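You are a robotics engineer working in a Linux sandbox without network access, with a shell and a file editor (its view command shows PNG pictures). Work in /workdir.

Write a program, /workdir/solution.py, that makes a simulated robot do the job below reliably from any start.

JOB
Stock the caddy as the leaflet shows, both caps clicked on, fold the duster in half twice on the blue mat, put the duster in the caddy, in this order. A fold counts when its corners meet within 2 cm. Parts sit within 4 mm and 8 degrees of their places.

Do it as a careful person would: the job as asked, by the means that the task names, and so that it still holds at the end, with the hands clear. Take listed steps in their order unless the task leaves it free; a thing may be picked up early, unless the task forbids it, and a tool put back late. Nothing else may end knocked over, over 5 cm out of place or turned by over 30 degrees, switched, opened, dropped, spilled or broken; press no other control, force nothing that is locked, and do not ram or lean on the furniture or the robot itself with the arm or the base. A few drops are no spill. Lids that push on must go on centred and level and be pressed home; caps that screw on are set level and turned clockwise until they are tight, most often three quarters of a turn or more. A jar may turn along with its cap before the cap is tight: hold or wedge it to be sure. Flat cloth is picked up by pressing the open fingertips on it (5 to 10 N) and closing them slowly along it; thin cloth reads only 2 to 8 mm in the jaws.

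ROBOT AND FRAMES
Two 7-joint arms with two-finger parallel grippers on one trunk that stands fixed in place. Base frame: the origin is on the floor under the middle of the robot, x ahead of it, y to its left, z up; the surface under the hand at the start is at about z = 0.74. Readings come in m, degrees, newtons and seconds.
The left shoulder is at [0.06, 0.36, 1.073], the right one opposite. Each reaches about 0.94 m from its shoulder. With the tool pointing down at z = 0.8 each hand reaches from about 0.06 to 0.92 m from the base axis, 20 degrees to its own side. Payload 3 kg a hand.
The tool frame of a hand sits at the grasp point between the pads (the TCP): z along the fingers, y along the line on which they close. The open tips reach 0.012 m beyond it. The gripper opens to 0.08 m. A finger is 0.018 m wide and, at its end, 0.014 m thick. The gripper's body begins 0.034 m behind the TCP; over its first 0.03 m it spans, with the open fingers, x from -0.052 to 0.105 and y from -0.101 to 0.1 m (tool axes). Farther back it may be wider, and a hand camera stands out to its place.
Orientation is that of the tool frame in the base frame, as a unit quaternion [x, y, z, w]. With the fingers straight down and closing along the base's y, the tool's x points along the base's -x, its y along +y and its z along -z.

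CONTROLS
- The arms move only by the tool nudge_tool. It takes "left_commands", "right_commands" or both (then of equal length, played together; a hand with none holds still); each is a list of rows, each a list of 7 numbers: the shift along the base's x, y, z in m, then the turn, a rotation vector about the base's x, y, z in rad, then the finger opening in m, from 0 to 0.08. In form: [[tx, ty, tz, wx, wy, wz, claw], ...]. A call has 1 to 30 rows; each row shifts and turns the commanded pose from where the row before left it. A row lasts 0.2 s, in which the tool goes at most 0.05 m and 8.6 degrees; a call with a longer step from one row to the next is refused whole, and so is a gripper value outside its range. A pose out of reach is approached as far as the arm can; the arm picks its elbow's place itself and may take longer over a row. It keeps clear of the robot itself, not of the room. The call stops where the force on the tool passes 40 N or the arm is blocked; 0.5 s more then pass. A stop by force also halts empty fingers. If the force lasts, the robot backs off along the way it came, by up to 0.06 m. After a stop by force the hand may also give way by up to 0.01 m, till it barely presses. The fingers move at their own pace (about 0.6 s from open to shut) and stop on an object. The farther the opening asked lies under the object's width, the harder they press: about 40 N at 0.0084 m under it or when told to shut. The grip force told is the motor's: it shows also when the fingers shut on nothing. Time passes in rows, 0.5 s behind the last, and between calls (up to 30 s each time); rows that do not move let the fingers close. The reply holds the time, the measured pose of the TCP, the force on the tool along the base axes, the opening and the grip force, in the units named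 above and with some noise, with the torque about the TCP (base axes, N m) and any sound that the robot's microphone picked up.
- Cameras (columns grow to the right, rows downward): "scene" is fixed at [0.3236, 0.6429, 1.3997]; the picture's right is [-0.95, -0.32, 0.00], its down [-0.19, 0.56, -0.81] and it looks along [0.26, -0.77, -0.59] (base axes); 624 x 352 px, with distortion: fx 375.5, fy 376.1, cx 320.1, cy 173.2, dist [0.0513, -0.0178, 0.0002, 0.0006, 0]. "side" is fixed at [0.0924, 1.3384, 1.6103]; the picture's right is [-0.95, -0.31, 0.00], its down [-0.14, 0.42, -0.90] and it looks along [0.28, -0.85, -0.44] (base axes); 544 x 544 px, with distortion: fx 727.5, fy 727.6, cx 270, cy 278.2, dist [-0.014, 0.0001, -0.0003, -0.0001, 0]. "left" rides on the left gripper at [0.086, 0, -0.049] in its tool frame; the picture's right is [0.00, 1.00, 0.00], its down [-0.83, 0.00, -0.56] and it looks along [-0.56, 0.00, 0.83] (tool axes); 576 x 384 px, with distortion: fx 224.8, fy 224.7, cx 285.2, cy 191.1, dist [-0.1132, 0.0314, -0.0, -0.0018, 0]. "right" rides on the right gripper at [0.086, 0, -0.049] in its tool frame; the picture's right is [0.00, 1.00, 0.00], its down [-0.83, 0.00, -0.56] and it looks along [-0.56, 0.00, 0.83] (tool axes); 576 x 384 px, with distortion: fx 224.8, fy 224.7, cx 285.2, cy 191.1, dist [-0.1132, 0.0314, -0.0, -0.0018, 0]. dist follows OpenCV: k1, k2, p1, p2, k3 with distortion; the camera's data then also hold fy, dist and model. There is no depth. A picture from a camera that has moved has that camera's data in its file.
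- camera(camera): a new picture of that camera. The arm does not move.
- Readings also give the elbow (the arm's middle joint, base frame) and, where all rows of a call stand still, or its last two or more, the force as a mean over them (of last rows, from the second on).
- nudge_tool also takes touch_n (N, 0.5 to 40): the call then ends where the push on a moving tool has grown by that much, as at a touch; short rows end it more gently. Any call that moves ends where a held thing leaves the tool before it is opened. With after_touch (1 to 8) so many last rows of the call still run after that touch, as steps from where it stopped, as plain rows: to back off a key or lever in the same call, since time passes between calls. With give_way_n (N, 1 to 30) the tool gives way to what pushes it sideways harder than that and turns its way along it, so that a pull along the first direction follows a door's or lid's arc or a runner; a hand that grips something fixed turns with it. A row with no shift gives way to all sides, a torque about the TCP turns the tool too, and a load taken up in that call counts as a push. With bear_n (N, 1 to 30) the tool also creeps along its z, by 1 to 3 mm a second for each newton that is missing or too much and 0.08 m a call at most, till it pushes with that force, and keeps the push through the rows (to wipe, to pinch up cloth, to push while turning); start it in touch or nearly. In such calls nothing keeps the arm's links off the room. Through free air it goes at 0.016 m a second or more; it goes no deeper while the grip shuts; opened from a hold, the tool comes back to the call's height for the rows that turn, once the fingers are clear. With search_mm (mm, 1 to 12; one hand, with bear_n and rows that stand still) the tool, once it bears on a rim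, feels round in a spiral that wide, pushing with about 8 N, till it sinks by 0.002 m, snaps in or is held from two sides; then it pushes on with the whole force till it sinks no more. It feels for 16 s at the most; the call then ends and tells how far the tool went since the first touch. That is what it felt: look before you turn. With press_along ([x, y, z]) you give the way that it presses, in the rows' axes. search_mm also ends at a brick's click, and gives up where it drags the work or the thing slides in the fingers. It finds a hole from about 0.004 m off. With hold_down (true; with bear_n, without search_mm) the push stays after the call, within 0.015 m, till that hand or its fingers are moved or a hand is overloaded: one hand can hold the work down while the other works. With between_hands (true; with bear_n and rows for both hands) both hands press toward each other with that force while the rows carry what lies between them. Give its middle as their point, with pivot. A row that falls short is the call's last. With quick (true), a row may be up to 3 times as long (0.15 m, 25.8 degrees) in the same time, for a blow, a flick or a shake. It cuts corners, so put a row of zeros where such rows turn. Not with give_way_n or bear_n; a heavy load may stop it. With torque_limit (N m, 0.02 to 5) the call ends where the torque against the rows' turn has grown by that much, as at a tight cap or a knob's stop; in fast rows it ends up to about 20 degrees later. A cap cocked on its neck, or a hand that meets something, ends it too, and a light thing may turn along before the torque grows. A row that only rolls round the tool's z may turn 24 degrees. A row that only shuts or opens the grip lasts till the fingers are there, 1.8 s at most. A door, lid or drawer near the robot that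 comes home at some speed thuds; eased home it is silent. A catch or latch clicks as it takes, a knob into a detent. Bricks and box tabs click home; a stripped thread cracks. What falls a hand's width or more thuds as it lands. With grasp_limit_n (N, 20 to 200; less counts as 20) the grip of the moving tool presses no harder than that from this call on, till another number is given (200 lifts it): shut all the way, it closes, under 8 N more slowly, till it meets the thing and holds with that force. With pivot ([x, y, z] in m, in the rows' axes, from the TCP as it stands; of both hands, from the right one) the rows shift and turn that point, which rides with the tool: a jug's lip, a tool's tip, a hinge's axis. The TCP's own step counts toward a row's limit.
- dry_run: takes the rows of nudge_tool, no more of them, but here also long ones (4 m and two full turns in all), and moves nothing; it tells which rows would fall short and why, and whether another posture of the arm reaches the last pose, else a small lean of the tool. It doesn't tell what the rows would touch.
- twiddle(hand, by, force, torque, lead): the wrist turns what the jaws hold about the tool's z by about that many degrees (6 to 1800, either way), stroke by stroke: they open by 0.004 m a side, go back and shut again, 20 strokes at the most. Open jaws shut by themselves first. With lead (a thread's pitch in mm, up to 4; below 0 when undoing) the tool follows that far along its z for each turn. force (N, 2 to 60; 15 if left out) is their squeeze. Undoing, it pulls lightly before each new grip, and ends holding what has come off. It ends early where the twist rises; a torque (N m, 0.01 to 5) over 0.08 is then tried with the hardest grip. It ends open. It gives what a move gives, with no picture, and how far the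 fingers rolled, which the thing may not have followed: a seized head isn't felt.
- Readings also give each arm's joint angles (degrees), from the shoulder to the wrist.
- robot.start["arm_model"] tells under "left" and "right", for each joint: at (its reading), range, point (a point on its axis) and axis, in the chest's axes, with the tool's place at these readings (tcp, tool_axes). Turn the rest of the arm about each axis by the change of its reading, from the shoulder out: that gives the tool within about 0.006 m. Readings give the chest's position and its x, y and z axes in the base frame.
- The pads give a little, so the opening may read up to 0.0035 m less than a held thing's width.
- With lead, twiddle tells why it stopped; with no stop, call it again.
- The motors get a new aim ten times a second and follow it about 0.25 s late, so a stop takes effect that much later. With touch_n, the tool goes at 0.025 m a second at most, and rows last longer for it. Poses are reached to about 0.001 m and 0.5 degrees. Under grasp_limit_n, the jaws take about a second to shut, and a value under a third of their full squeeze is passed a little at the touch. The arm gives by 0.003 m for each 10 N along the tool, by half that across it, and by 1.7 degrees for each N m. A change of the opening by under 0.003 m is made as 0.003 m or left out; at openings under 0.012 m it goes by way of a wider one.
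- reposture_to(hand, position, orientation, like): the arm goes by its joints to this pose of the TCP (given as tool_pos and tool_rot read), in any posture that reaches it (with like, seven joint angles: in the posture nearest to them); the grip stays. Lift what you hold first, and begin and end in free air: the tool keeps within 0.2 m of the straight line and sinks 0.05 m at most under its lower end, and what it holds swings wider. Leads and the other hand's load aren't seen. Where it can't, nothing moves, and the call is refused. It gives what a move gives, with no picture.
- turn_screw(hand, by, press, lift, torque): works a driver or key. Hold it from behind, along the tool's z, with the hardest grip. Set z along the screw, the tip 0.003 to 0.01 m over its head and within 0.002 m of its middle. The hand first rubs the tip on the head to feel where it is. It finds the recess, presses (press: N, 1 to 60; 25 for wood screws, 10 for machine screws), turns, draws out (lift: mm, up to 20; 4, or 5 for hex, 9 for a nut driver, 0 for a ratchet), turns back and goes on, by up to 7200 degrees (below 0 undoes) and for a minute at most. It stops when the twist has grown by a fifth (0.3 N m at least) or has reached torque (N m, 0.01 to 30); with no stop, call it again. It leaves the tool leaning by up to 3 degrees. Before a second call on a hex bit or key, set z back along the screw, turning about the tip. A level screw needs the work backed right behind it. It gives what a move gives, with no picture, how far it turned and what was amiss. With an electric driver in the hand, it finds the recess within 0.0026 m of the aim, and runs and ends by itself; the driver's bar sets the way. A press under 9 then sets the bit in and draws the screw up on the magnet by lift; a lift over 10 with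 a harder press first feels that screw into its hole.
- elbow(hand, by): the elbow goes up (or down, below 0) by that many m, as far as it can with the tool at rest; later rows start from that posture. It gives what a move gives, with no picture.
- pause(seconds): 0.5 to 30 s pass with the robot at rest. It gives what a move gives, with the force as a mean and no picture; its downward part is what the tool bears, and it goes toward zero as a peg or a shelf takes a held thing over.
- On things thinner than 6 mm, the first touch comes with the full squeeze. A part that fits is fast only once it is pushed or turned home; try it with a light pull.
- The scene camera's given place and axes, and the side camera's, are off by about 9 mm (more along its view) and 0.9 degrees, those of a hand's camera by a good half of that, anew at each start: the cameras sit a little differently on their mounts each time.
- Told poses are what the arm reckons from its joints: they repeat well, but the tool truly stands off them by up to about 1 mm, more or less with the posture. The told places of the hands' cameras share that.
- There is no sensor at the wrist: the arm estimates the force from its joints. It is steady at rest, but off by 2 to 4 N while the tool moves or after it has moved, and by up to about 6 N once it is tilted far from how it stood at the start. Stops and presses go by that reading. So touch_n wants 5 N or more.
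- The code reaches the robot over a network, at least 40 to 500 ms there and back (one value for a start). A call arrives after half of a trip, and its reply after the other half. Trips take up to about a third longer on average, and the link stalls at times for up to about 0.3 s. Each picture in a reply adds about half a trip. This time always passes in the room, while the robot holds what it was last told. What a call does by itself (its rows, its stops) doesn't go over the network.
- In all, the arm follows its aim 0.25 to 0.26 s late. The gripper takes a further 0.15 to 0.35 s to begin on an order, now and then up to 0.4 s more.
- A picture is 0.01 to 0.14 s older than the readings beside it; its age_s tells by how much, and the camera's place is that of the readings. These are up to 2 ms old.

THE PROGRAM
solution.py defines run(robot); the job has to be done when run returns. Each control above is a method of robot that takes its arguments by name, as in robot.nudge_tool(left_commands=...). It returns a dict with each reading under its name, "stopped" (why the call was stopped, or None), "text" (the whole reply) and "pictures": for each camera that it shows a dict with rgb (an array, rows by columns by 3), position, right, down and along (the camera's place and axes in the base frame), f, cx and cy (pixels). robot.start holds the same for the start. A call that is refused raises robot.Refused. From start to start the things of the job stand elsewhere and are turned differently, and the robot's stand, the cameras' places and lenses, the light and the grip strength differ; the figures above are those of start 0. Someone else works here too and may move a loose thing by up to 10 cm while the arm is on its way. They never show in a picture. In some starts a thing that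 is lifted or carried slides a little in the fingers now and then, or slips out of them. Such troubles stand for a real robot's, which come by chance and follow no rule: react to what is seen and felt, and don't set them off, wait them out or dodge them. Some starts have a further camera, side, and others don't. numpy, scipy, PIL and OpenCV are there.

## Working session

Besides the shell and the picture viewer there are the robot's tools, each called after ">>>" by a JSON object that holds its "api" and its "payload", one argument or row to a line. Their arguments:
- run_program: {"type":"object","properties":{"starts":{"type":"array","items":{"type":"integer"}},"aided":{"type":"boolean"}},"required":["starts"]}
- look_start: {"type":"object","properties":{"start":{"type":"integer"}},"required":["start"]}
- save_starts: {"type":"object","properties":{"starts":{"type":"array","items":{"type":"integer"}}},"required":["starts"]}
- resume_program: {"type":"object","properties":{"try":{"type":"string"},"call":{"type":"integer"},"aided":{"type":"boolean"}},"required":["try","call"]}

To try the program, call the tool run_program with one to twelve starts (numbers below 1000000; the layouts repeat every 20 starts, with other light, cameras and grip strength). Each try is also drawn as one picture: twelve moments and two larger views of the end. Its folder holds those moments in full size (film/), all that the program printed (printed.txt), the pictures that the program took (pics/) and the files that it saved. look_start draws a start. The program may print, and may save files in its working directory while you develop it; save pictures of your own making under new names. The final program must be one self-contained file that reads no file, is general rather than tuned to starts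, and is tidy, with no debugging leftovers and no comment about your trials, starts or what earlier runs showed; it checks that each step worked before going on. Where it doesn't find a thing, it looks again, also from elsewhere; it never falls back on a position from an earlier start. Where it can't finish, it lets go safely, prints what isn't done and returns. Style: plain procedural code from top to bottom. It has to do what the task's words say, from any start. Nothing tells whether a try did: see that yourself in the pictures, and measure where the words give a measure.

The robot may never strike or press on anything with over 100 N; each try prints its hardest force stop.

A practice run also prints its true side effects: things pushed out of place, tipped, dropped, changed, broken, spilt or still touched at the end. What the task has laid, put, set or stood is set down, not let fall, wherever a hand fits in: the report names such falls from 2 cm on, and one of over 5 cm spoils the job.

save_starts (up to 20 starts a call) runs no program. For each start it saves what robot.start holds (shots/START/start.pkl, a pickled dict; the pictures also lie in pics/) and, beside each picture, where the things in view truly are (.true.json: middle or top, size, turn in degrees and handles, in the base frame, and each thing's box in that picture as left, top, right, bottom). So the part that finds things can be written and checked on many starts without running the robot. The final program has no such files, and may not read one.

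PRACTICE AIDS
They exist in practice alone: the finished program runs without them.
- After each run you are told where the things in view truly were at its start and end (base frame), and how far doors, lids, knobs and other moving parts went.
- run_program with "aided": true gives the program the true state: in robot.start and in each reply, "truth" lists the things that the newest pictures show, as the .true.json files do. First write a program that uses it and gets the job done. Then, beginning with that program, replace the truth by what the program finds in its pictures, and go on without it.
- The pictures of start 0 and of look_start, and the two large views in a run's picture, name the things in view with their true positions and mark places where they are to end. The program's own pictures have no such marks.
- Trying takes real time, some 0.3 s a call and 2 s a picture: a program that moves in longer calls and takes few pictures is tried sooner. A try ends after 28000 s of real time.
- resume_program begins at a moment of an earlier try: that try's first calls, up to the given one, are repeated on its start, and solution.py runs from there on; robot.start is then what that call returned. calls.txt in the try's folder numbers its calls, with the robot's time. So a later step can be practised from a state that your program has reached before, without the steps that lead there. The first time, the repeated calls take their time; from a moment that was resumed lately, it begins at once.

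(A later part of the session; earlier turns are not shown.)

View /workdir/v/a.png

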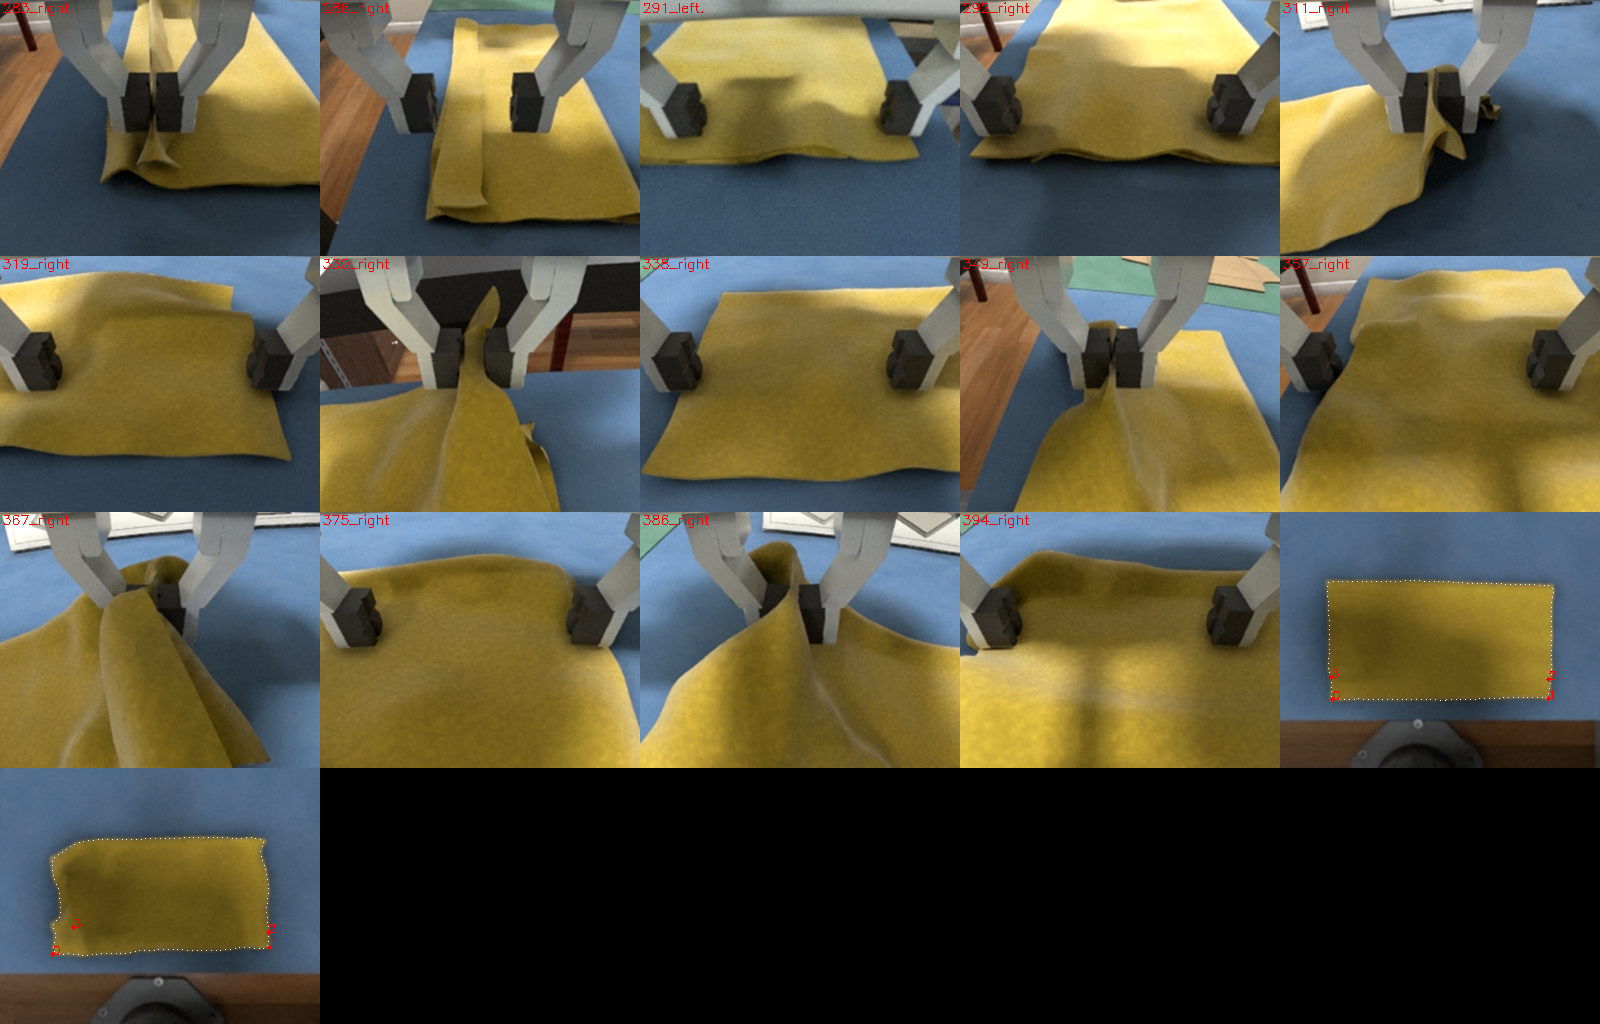

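```bash
cd /workdir && wc -l src/*.py && cat src/a_motion.py src/b_vision.py
```

```text
  138 src/a_motion.py
  181 src/b_vision.py
  252 src/c_things.py
  375 src/d_stock.py
  235 src/e_cloth.py
   12 src/t_all.py
    8 src/t_cloth.py
  123 src/t_common.py
   12 src/t_elbow.py
   24 src/t_fold.py
   10 src/t_stock.py
 1370 total
"""Stocks the cleaning caddy, spreads and folds the duster and lays it in the caddy."""
import cv2
import numpy as np
from scipy import ndimage
from scipy.optimize import least_squares
from scipy.spatial.transform import Rotation

TABLE = 0.74
UP = np.array([0.0, 0.0, 1.0])
DOWN = Rotation.from_quat([0, 1, 0, 0])
OPEN = 0.08
TIP = 0.012                      # from the TCP to the fingertips
HANDS = ("left", "right")
SHOULDERS = {"left": np.array([0.06, 0.36, 1.073]), "right": np.array([0.06, -0.36, 1.073])}


# ---------------------------------------------------------------- moving the hands

def at(xy, height):
    """The point that lies so high above the table."""
    return np.array([xy[0], xy[1], TABLE + height])


def unit(v):
    return np.asarray(v, float) / max(np.linalg.norm(v), 1e-9)


def heading(degrees):
    return np.array([np.cos(np.radians(degrees)), np.sin(np.radians(degrees))])


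def bearing(v):
    return np.degrees(np.arctan2(v[1], v[0]))


def wrap(degrees, period=360):
    return (degrees + period / 2) % period - period / 2


def facing(yaw, lean=0.0, roll=0.0):
    """Fingers down and the camera looking toward yaw; lean swings the fingertips that way."""
    return Rotation.from_euler("ZYX", [yaw, -lean, roll], degrees=True) * DOWN


def tool_pos(job, hand):
    return np.array(job["now"][hand + "_tool_pos"])


def tool_rot(job, hand):
    return Rotation.from_quat(job["now"][hand + "_tool_rot"])


def tool_angles(job, hand):
    """The yaw, lean and roll that facing() takes."""
    yaw, pitch, roll = (tool_rot(job, hand) * DOWN.inv()).as_euler("ZYX", degrees=True)
    middle = middle_yaw(hand, tool_pos(job, hand))
    return np.array([middle + wrap(yaw - middle), -pitch, roll])


def middle_yaw(hand, place):
    """The yaw at which the last joint is in the middle of its range."""
    return bearing(place[:2] - SHOULDERS[hand][:2]) + (45 if hand == "right" else -45)


def jaw_width(job, hand):
    return job["now"][hand + "_gripper_width"]


def tool_force(job, hand):
    return np.array(job["now"][hand + "_wrist_force"])


def play(job, rows, **options):
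    """Plays rows ({hand: rows}) in as many calls as it takes; returns why they stopped, or None."""
    count = len(next(iter(rows.values())))
    for first in range(0, count, 30):
        commands = {hand + "_commands": [[float(v) for v in row] for row in own[first:first + 30]]
                    for hand, own in rows.items()}
        job["now"] = job["robot"].nudge_tool(**commands, **options)
        for hand in rows:
            job["claw"][hand] = commands[hand + "_commands"][-1][6]
        job["heard"] += str(job["now"].get("heard", ""))
        if job["now"]["stopped"]:
            return job["now"]["stopped"]
    return None


def follow(job, paths, step=0.04, claw=None, rest=0, **options):
    """Leads the hands together through their waypoints, {hand: [(place, angles or None), ...]}."""
    rows = {hand: [] for hand in paths}
    place = {hand: tool_pos(job, hand) for hand in paths}
    angles = {hand: tool_angles(job, hand) for hand in paths}
    opening = {hand: job["claw"][hand] if claw is None else claw for hand in paths}
    for leg in zip(*paths.values()):
        shift, turn = {}, {}
        for hand, (goal, goal_angles) in zip(paths, leg):
            shift[hand] = goal - place[hand]
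            turn[hand] = np.zeros(3)
            if goal_angles is not None:
                turn[hand] = np.append(goal_angles, [0, 0])[:3] - angles[hand]
        count = int(max(max(np.linalg.norm(shift[h]) / step, np.abs(turn[h]).sum() / 8.2) for h in paths)) + 1
        for hand in paths:
            for _ in range(count):
                before = facing(*angles[hand])
                angles[hand] = angles[hand] + turn[hand] / count
                swing = (facing(*angles[hand]) * before.inv()).as_rotvec()
                rows[hand].append([*shift[hand] / count, *swing, opening[hand]])
            place[hand] = place[hand] + shift[hand]
    for hand in paths:
        rows[hand] += [[0] * 6 + [opening[hand]]] * rest
    return play(job, rows, **options)


def move(job, hand, place, angles=None, **options):
    return follow(job, {hand: [(np.asarray(place, float), angles)]}, **options)


def shift(job, hand, by, **options):
    return move(job, hand, tool_pos(job, hand) + by, **options)


def set_claw(job, hands, opening, rows=2, **options):
    return play(job, {hand: [[0] * 6 + [opening]] * rows for hand in hands}, **options)


def tuck_elbow(job, hand):
    """Brings the elbow back in where it has swung outward; the tool stays."""
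    outward = 1 if hand == "right" else -1
    joints = np.array(job["now"][hand + "_joint angles"], float)
    if outward * joints[2] < 9:
        return None
    joints[[0, 2]] += (joints[2] + 12 * outward) * np.array([1, -1])
    try:
        job["now"] = job["robot"].reposture_to(hand=hand, position=tool_pos(job, hand).tolist(),
                                               orientation=tool_rot(job, hand).as_quat().tolist(), like=joints.tolist())
    except job["robot"].Refused:
        return None
    return job["now"]["stopped"]


# ---------------------------------------------------------------- pictures

CAMERA_PLACE = np.array([0.086, 0.0, -0.0487])   # of a hand's camera, in the tool frame
CAMERA_TURN = Rotation.from_euler("ZYX", [90, 0, -34.23], degrees=True)

# log(red / green) and log(blue / green) of each colour, and how far each may stray
TINTS = {
    "blue": (-0.25, 0.20, 0.08, 0.08), "grey": (0.02, -0.05, 0.10, 0.12),
    "teal": (-0.48, 0.08, 0.17, 0.09), "lilac": (-0.14, 0.19, 0.06, 0.09),
    "green": (-0.70, -0.43, 0.27, 0.18), "red": (1.05, 0.08, 0.45, 0.22),
    "orange": (0.68, -0.90, 0.22, 0.40),
}


def make_view(job, camera, picture):
    """A picture with its camera's place and its colours balanced on the blue mat."""
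    rgb = picture["rgb"].astype(np.float32)
    logs = np.log(cv2.GaussianBlur(rgb, (0, 0), 1.0) + 4)
    tint = logs[..., ::2] - logs[..., 1:2]
    light = logs.mean(axis=2)
    bluish = (tint[..., 0] < -0.12) & (tint[..., 1] > 0.08)
    if bluish.mean() > 0.04:
        job["balance"][camera] = (np.median(tint[bluish], axis=0) - TINTS["blue"][:2], np.median(light[bluish]))
    cast, mat_light = job["balance"].get(camera, (0.0, np.median(light)))
    tint = (tint - cast).astype(np.float32)
    light = light - mat_light
    masks = {name: 1 / (1 + (((tint[..., 0] - a) / da) ** 2 + ((tint[..., 1] - b) / db) ** 2) ** 2)
             for name, (a, b, da, db) in TINTS.items()}
    masks["white"] = masks["grey"] * np.clip((light + 0.45) / 0.4, 0, 1)
    masks["dark"] = masks["grey"] * np.clip(-light / 0.25, 0, 1)
    masks["yellow"] = (np.clip((-0.3 - tint[..., 1]) / 0.2, 0, 1) * (tint[..., 0] > -0.05)
                       * (tint[..., 0] < 0.05 - 0.3 * tint[..., 1]))
    masks["black"] = np.clip((-0.35 - light) / 0.3, 0, 1) * (np.abs(tint - (0.1, -0.05)).max(axis=2) < 0.22)
    told = {"place": np.array(picture["position"], float),
            "axes": np.array([picture["right"], picture["down"], picture["along"]], float)}
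    lens = np.array([[picture["f"], 0, picture["cx"]], [0, picture.get("fy", picture["f"]), picture["cy"]], [0, 0, 1]])
    view = {"told": told, "lens": lens, "dist": np.array(picture.get("dist", np.zeros(5)), float),
            "smooth": cv2.GaussianBlur(rgb, (0, 0), 0.7), "tint": tint, "light": light, "masks": masks}
    view = mounted(view, job["mount"][camera])
    masks["seen"] = clear_of_fingers(job, camera, view)
    return view


def mounted(view, mount):
    """The view with its camera shifted (mm) and turned (degrees) on its mount."""
    told = view["told"]
    return {**view, "place": told["place"] + mount[:3] / 1000 @ told["axes"],
            "axes": Rotation.from_rotvec(mount[3:], degrees=True).as_matrix() @ told["axes"]}


def clear_of_fingers(job, hand, view):
    """1 where the hand's own fingers are not in its camera's way."""
    clear = np.ones(view["light"].shape, np.float32)
    half = jaw_width(job, hand) / 2
    for side in (-1, 1):
        finger = [(x, side * (half + y), z) for x in (-0.011, 0.011)
                  for y, z in ((-0.001, 0.014), (0.016, 0.014), (0.03, -0.04), (-0.001, -0.04))]
        outline = project(view, tool_pos(job, hand) + tool_rot(job, hand).apply(finger))
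        cv2.fillConvexPoly(clear, cv2.convexHull(outline.astype(np.int32)), 0)
    return clear


def look(job, hand):
    """A new view of the hand's camera, whose place also tells where the tool has come to rest."""
    picture = job["robot"].camera(camera=hand)["pictures"][hand]
    turn = Rotation.from_matrix(np.array([picture["right"], picture["down"], picture["along"]], float).T) * CAMERA_TURN.inv()
    job["now"] = {**job["now"], hand + "_tool_pos": picture["position"] - turn.apply(CAMERA_PLACE), hand + "_tool_rot": turn.as_quat()}
    return make_view(job, hand, picture)


def project(view, points):
    """The pixels of points; those behind or far beside the camera land outside the picture."""
    local = (points - view["place"]) @ view["axes"].T
    depth = np.maximum(local[..., 2], 1e-4)
    x, y = np.clip(local[..., 0] / depth, -3, 3), np.clip(local[..., 1] / depth, -3, 3)
    k1, k2, p1, p2, k3 = view["dist"]
    rr = x * x + y * y
    gain = 1 + rr * (k1 + rr * (k2 + rr * k3))
    lens = view["lens"]
    return np.stack([lens[0, 0] * (x * gain + 2 * p1 * x * y + p2 * (rr + 2 * x * x)) + lens[0, 2],
                     lens[1, 1] * (y * gain + 2 * p2 * x * y + p1 * (rr + 2 * y * y)) + lens[1, 2]], axis=-1)


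def sample(image, pixels):
    """The image's values at a two-dimensional array of pixels, 0 outside it."""
    pixels = pixels.astype(np.float32)
    return np.concatenate([cv2.remap(image, pixels[i:i + 30000], None, cv2.INTER_LINEAR)
                           for i in range(0, len(pixels), 30000)])


def placed(points, poses):
    """Points of a thing (heights from the table) at each of its poses (x, y, yaw)."""
    points, poses = np.asarray(points, float), np.asarray(poses, float)[..., None, :]
    cos, sin = np.cos(np.radians(poses[..., 2])), np.sin(np.radians(poses[..., 2]))
    x = poses[..., 0] + cos * points[:, 0] - sin * points[:, 1]
    y = poses[..., 1] + sin * points[:, 0] + cos * points[:, 1]
    return np.stack([x, y, np.broadcast_to(TABLE + points[:, 2], x.shape)], axis=-1)


def grid(*ranges):
    return np.stack(np.meshgrid(*ranges, indexing="ij"), axis=-1).reshape(-1, len(ranges)).astype(float)


def colour_match(view, pattern):
    """How well a pattern, [(colour, points for each pose), ...], shows at each pose, and how much is in sight."""
    match, sight = 1.0, 1.0
    for colour, points in pattern:
        pixels = project(view, points)
        seen = sample(view["masks"]["seen"], pixels)
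        shown = (sample(view["masks"][colour.removeprefix("not ")], pixels) * seen).sum(axis=1) / (seen.sum(axis=1) + 1e-3)
        if colour.startswith("not "):
            match = match * (1 - shown)
        else:
            match, sight = match * shown, np.minimum(sight, seen.mean(axis=1))
    return match ** (2 / len(pattern)), sight


def best_pose(rate, middle, span, step, rounds=3):
    """The best rated pose on a grid that is refined round by round, and its rating."""
    middle, span, step = (np.array(v, float) for v in (middle, span, step))
    for _ in range(rounds):
        poses = middle + grid(*[s * np.arange(-round(w / s), round(w / s) + 1) for w, s in zip(span, step)])
        rating = rate(poses)
        near_best = (rating >= 0.99 * rating.max()) & np.all(np.abs(poses - poses[rating.argmax()]) <= 3 * step, axis=1)
        middle, span, step = poses[near_best].mean(axis=0), np.minimum(span, 1.2 * step), 0.4 * step
    return middle, rating.max()


def find_pattern(views, pattern, middle, span, step, rounds=3):
    def rate(poses):
        posed = [(colour, placed(points, poses)) for colour, points in pattern]
        match, sight = np.array([colour_match(view, posed) for view in views]).transpose(1, 0, 2)
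        return (match * sight).sum(axis=0) / np.maximum(sight.sum(axis=0), 0.5)
    return best_pose(rate, middle, span, step, rounds)


def nearby_edges(view, points, tangents, visible, reach):
    """For each point of an outline the picture's edge next to it: its pixel, normal and weight."""
    pixels = project(view, points)
    along = project(view, points + 1e-4 * tangents) - pixels
    along /= np.linalg.norm(along, axis=1, keepdims=True) + 1e-12
    normals = along[:, ::-1] * (1, -1)
    steps = np.arange(-reach - 1, reach + 1.01, 0.25)
    lines = pixels[:, None] + steps[:, None] * normals[:, None]
    colours = sum(sample(view["smooth"], lines + k * along[:, None]) for k in (-1.5, 0, 1.5)) / 3
    slope = ndimage.gaussian_filter1d(colours, 2.0, axis=1, order=1, mode="nearest") * 4
    grey = slope.mean(axis=2, keepdims=True)
    strength = np.sqrt(grey[..., 0] ** 2 + 4 * ((slope - grey) ** 2).sum(axis=2))
    peaks = (strength >= np.roll(strength, 1, 1)) & (strength >= np.roll(strength, -1, 1)) & (np.abs(steps) <= reach)
    best = (strength * peaks * np.exp(-0.5 * (steps / reach) ** 2)).argmax(axis=1).clip(1, len(steps) - 2)
    before, top, after = (strength[np.arange(len(best)), best + k] for k in (-1, 0, 1))
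    offset = steps[best] + 0.125 * np.clip((after - before) / np.maximum(2 * top - before - after, 1e-6), -1, 1)
    height, width = view["light"].shape
    inside = np.all((lines[:, [0, -1]] > 2) & (lines[:, [0, -1]] < (width - 3, height - 3)), axis=(1, 2))
    weights = np.clip((top - 1.0) / 3, 0, 1) * peaks.any(axis=1) * inside * visible
    return pixels + offset[:, None] * normals, normals, weights, inside * visible


def fit_outlines(outlines, start, spread, reaches=(5, 3, 2)):
    """Fits values so that outlines(values), [(view, points, tangents, visible), ...], lie on edges.

    Returns the values and the share of the outlines in sight that found an edge."""
    values = start = np.array(start, float)

    def misses(trial):
        return np.concatenate([((project(view, points) - pixels) * normals).sum(axis=1)
                               for (view, points, _, _), (pixels, normals, _, _) in zip(outlines(trial), edges)])

    def costs(scaled):
        miss = misses(start + scaled * spread)
        soft = reach / 4
        return np.append(weights * np.sign(miss) * soft * np.sqrt(np.log1p((miss / soft) ** 2)), 0.5 * scaled)

    for reach in reaches:
        edges = [nearby_edges(*outline, reach) for outline in outlines(values)]
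        weights = np.concatenate([edge[2] for edge in edges])
        values = start + spread * least_squares(costs, (values - start) / spread, method="lm", max_nfev=150).x
    in_sight = sum(edge[3].sum() for edge in edges)
    return values, ((np.abs(misses(values)) < 1.0) & (weights > 0.1)).sum() / max(in_sight, 20)
```

```bash
cd /workdir && cat src/c_things.py
```

```text
# ---------------------------------------------------------------- the things on the mat

MAT_SIZE = np.array([0.692, 0.717])
LEAFLET_HALF = 0.21
LEAFLET_RISE = np.array([0.134, 0.0, 0.265])     # from the foot of the board to its top

# The caddy's frame: the middle of the block with the holes, x away from the tray.
BLOCK_HALF = (0.032, 0.092)
BLOCK_TOP = 0.024
FLOOR = 0.004
TRAY_MIDDLE = -0.124
HOLES = [(0.066, 0.0168), (0.015, 0.0138), (-0.031, 0.0108), (-0.072, 0.0098)]     # y and radius

# In the leaflet's order, lengths in mm. bands: colour, from, to, radius; walls: from, to, radius;
# rings (edges on the near side) and crowns (edges on the far side): height, radius.
PARTS = {
    "screen spray": {
        "hole": 0, "radius": 16, "height": 96, "grip": 64,
        "bands": [("teal", 53, 68, 16), ("white", 28, 48, 16), ("white", 80, 93, 5)],
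        "walls": [(4, 64, 16.1), (76, 82, 9.5), (85, 94, 6)],
        "rings": [(1, 15.5), (26, 16), (50, 16), (74.2, 9.5)], "crowns": [(96, 5.5)]},
    "spray cap": {
        "on": "screen spray", "seat": 74, "radius": 12.5, "height": 26, "grip": 17,
        "bands": [("orange", 8, 22, 11), ("orange", 26, 26, -7)],
        "walls": [(2, 24, 12.5)], "rings": [(0, 12.5)], "crowns": [(25.5, 12.1)]},
    "swab tube": {
        "hole": 1, "radius": 13, "height": 71, "grip": 54,
        "bands": [("green", 31, 57, 13), ("white", 64, 70, 8)],
        "walls": [(4, 60, 13.1), (64, 68, 10.7)], "rings": [(1, 12.5), (28, 13), (60, 13)], "crowns": []},
    "tube cap": {
        "on": "swab tube", "seat": 62, "radius": 13.5, "height": 17, "grip": 14,
        "bands": [("green", 6, 14, 12), ("green", 17, 17, -8)],
        "walls": [(2, 15, 13.5)], "rings": [(0, 13.5)], "crowns": [(16.5, 13.1)]},
    "dusting brush": {
        "hole": 2, "radius": 10, "height": 75, "grip": 44,
        "bands": [("red", 12, 36, 10), ("black", 56, 70, 8)],
        "walls": [(4, 46, 10)], "rings": [(1, 9.5), (40, 10)], "crowns": []},
    "key cleaner": {
        "hole": 3, "radius": 9, "height": 80, "grip": 58,
        "bands": [("lilac", 22, 52, 9), ("white", 63, 77, 7)],
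        "walls": [(4, 77, 9)], "rings": [(0, 8.5), (58, 9)], "crowns": [(80, 7.7)]},
}


def find_mat(views, rough=None):
    """The mat's near right corner and its yaw."""
    def border(inset):
        ahead, across = np.linspace(0.03, 0.33, 8), np.linspace(0.03, MAT_SIZE[1] - 0.03, 16)
        return np.vstack([grid(inset, across, 0), grid(ahead, inset, 0), grid(ahead, MAT_SIZE[1] - inset, 0)])

    def pattern(insets):
        return [("blue", border(np.array(insets))), ("not blue", border(-np.array(insets)))]

    if rough is None:
        rough, _ = find_pattern(views, pattern([0.02]), (0.4, -0.5, 0), (0.36, 0.36, 16), (0.02, 0.02, 4), 1)
    return find_pattern(views, pattern([0.003, 0.008, 0.016]), rough, (0.024, 0.024, 4), (0.006, 0.006, 1), 2)


def on_mat(job, points):
    """Points as distances from the mat's near edge and from its right edge."""
    mat = job["mat"]
    return (np.asarray(points)[..., :2] - mat[:2]) @ np.array([heading(mat[2]), heading(mat[2] + 90)]).T


def mat_point(job, ahead, left):
    return placed([(ahead, left, 0)], job["mat"])[0, :2]


def board_points(across, up):
    return np.array([(0, y, 0) + k * LEAFLET_RISE for y in across for k in up])


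def find_leaflet(job, views):
    """The middle of the foot of the leaflet's board, and its yaw."""
    def pattern(insets):
        insets, across, up = np.array(insets), np.linspace(-0.18, 0.18, 7), (0.05, 0.12, 0.2)
        return [("grey", board_points(across, insets / 0.3)), ("blue", grid(-insets, across, 0)),
                ("grey", board_points(np.append(insets - LEAFLET_HALF, LEAFLET_HALF - insets), up)),
                ("not white", board_points(np.append(-insets - LEAFLET_HALF, LEAFLET_HALF + insets), up))]

    middle = (*mat_point(job, 0.44, 0.38), job["mat"][2])
    rough, _ = find_pattern(views, pattern([0.016]), middle, (0.16, 0.2, 20), (0.015, 0.015, 4), 1)
    return find_pattern(views, pattern([0.002, 0.006, 0.012]), rough, (0.02, 0.02, 4), (0.005, 0.005, 1), 2)


def find_caddy(views, middle, span):
    def pattern(inset):
        x, y = BLOCK_HALF
        back = TRAY_MIDDLE - y
        around = np.vstack([grid(np.linspace(back, x, 6), (-y - inset, y + inset), 0.012),
                            grid((back - inset, x + inset), np.linspace(-y, y, 5), 0.012)])
        return [("dark", grid((inset - x, x - inset), np.linspace(inset - y, y - inset, 5), BLOCK_TOP)),
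                ("white", grid(TRAY_MIDDLE + np.array([-0.06, 0, 0.06]), (-0.06, 0, 0.06), FLOOR)),
                ("not grey", around)]

    rough, _ = find_pattern(views, pattern(0.018), middle, span, (0.02, 0.02, 12), 2)
    return find_pattern(views, pattern(0.01) + pattern(0.004), rough, (0.012, 0.012, 6), (0.004, 0.004, 2), 2)


def hidden_by_parts(job, view, points, but=None):
    """Which points lie behind one of the standing parts."""
    hidden = np.zeros(len(points), bool)
    rays = view["place"] - points
    for name, (foot, axis) in job["parts"].items():
        if axis[2] > 0.5 and but not in (name, PARTS[name].get("on")) and name != PARTS.get(but, {}).get("on"):
            share = np.clip(((foot - points)[:, :2] * rays[:, :2]).sum(1) / (rays[:, :2] ** 2).sum(1), 0, 1)
            limit = (foot[2] + PARTS[name]["height"] / 1000 - points[:, 2]) / rays[:, 2]
            nearest = points + np.minimum(share, limit)[:, None] * rays
            gap = np.linalg.norm((nearest - foot)[:, :2], axis=1)
            hidden |= (limit > 0) & (gap < PARTS[name]["radius"] / 1000 + 0.003)
    return hidden


def hull_of(name, foot, axis):
    """Points all round a part."""
    side = unit(np.cross(axis, (0.6, 0.0, 0.8)))
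    return np.array([foot + (z * axis + PARTS[name]["radius"] * heading(turn) @ [side, np.cross(axis, side)]) / 1000
                     for z in np.linspace(0, PARTS[name]["height"], 6) for turn in range(0, 360, 30)])


def past_others(job, view, name):
    """The view without what the other known parts cover."""
    seen = view["masks"]["seen"].copy()
    for other, pose in job["parts"].items():
        hull = hull_of(other, *pose)
        if other != name and np.all((hull - view["place"]) @ view["axes"][2] > 0.01):
            cv2.fillConvexPoly(seen, cv2.convexHull(project(view, hull).astype(np.int32)), 0)
    return {**view, "masks": {**view["masks"], "seen": seen}}


def caddy_outline(view, pose):
    """The rims of the holes and those edges of the block that stand against the mat."""
    turn = np.linspace(0, 2 * np.pi, 24, endpoint=False)
    ring = np.c_[np.cos(turn), np.sin(turn), 0 * turn]
    x, y = BLOCK_HALF
    points = [(0, middle, BLOCK_TOP) + radius * ring for middle, radius in HOLES]
    outward = [ring] * len(HOLES)
    for edge, normal in ((grid(x, np.linspace(0.008 - y, y - 0.008, 24), BLOCK_TOP), (1, 0, 0)),
                         (grid(np.linspace(0.008 - x, x - 0.008, 10), y, BLOCK_TOP), (0, 1, 0)),
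                         (grid(np.linspace(0.008 - x, x - 0.008, 10), -y, BLOCK_TOP), (0, -1, 0))):
        points.append(edge)
        outward.append(np.tile(normal, (len(edge), 1)))
    points = placed(np.vstack(points), pose)
    outward = Rotation.from_euler("z", pose[2], degrees=True).apply(np.vstack(outward))
    visible = ((view["place"] - points) * outward).sum(axis=1) < -0.01
    visible[:len(HOLES) * len(turn)] = True
    return view, points, np.cross(UP, outward), visible


def unhidden(job, outline, but=None):
    """Which points of an outline neither the fingers nor other parts cover."""
    view, points = outline[:2]
    return (sample(view["masks"]["seen"], project(view, points)[None])[0] > 0.5) & ~hidden_by_parts(job, view, points, but)


def fit_caddy(job, views, pose, mount=None):
    """The caddy's exact pose; given a mount, that of the camera is fitted along and follows the pose."""
    clear = [caddy_outline(view, pose)[3] & unhidden(job, caddy_outline(view, pose)) for view in views]

    def outlines(values):
        return [(*caddy_outline(view if mount is None else mounted(view, values[3:]), values[:3])[:3], visible)
                for view, visible in zip(views, clear)]

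    if mount is None:
        return fit_outlines(outlines, pose, np.array([0.01, 0.01, 5]))
    return fit_outlines(outlines, [*pose, *mount], np.array([0.01, 0.01, 5, 4, 4, 4, 0.4, 0.4, 0.4]), (10, 7, 4, 2, 2))


def part_pattern(name):
    """Where the colours of a standing part show to a camera that lies toward x."""
    pattern = [(colour, np.array([(*radius * heading(turn), z) for z in np.linspace(low, high, 3)
                                  for turn in (-35, 0, 35)]) / 1000)
               for colour, low, high, radius in PARTS[name]["bands"]]
    colour, low, high, _ = PARTS[name]["bands"][0]
    beside = PARTS[name]["radius"] + 8
    return pattern + [("not " + colour, grid(0, y, (low, high)) / 1000) for y in (-beside, beside)]


def rate_part(views, name, feet, axes):
    """How much the views look like the part with each foot and axis, and how many of them can tell."""
    feet, axes = np.broadcast_arrays(np.atleast_2d(feet), axes)
    total, count = 0.0, 0.0
    for view in views:
        toward = view["place"] - feet
        side = np.cross(axes, toward)
        slant = np.linalg.norm(side, axis=1) / np.linalg.norm(toward, axis=1)
        side /= np.linalg.norm(side, axis=1, keepdims=True) + 1e-9
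        frames = np.stack([np.cross(side, axes), side, axes], axis=1)
        match, sight = colour_match(view, [(colour, feet[:, None] + points @ frames) for colour, points in part_pattern(name)])
        weight = (sight > 0.7) * (1.0 if "on" in PARTS[name] else np.clip((slant - 0.15) / 0.15, 0, 1))
        total, count = total + match * weight, count + weight
    return total / np.maximum(count, min(len(views), 2)), count


def part_outline(view, name, foot, axis):
    """The outline of a round part and the edges between its colours."""
    part = PARTS[name]
    toward = view["place"] - foot
    toward = toward - (toward @ axis) * axis
    front = unit(toward)
    side = np.cross(axis, front)
    points, tangents = [], []

    def horizon(radius):
        return np.arccos(min(radius / 1000 / np.linalg.norm(toward), 0.95))

    def add(heights, radius, turns, upright):
        heights, turns = np.broadcast_arrays(heights, turns)
        outward = np.outer(np.cos(turns), front) + np.outer(np.sin(turns), side)
        points.append(foot + (np.outer(heights, axis) + radius * outward) / 1000)
        tangents.append(np.tile(axis, (len(turns), 1)) if upright else np.cross(axis, outward))

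    for low, high, radius in part["walls"]:
        for sign in (-1, 1):
            add(np.linspace(low, high, (high - low) // 3 + 2), radius, sign * horizon(radius), True)
    for height, radius in part["rings"]:
        add(height, radius, np.linspace(-0.85, 0.85, 13) * horizon(radius), False)
    for height, radius in part["crowns"]:
        add(height, radius, np.pi + np.linspace(-0.8, 0.8, 13) * (np.pi - horizon(radius)), False)
    return view, np.vstack(points), np.vstack(tangents)


def fit_part(job, views, name, pose_of, starts, spread, above=0.0):
    """The foot and axis, pose_of(values), that fit the edges above a height best, and the share that fits."""
    fits = []
    for start in starts:
        first = [part_outline(view, name, *pose_of(start)) for view in views]
        clear = [unhidden(job, outline, name) & (outline[1][:, 2] > TABLE + above - 0.001) for outline in first]
        fits.append(fit_outlines(
            lambda values: [(*part_outline(view, name, *pose_of(values)), seen) for view, seen in zip(views, clear)],
            start, np.array(spread)))
    values, share = max(fits, key=lambda fit: fit[1])
    return pose_of(values), share


def find_standing(job, views, name, middle, span):
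    """Where near the middle the part most likely stands on the mat: its pose and a rating."""
    views = [past_others(job, view, name) for view in views]

    def rate(places):
        inside = np.all((on_mat(job, places) > 0) & (on_mat(job, places) < MAT_SIZE), axis=1)
        return inside * rate_part(views, name, np.c_[places, np.full(len(places), TABLE)], UP)[0]

    place, rating = best_pose(rate, middle[:2], (span, span), (0.006, 0.006))
    nearest = sorted(views, key=lambda view: np.linalg.norm(view["place"] - at(place, 0))
                     - rate_part([view], name, at(place, 0), UP)[0][0])[:3]
    away = unit(place - nearest[0]["place"][:2])
    pose, share = fit_part(job, nearest, name, lambda xy: (at(xy, 0), UP),
                           [place + k * away for k in (0, -0.004, 0.004)], (0.005, 0.005))
    return pose, rating * min(1.0, share / 0.6)
```

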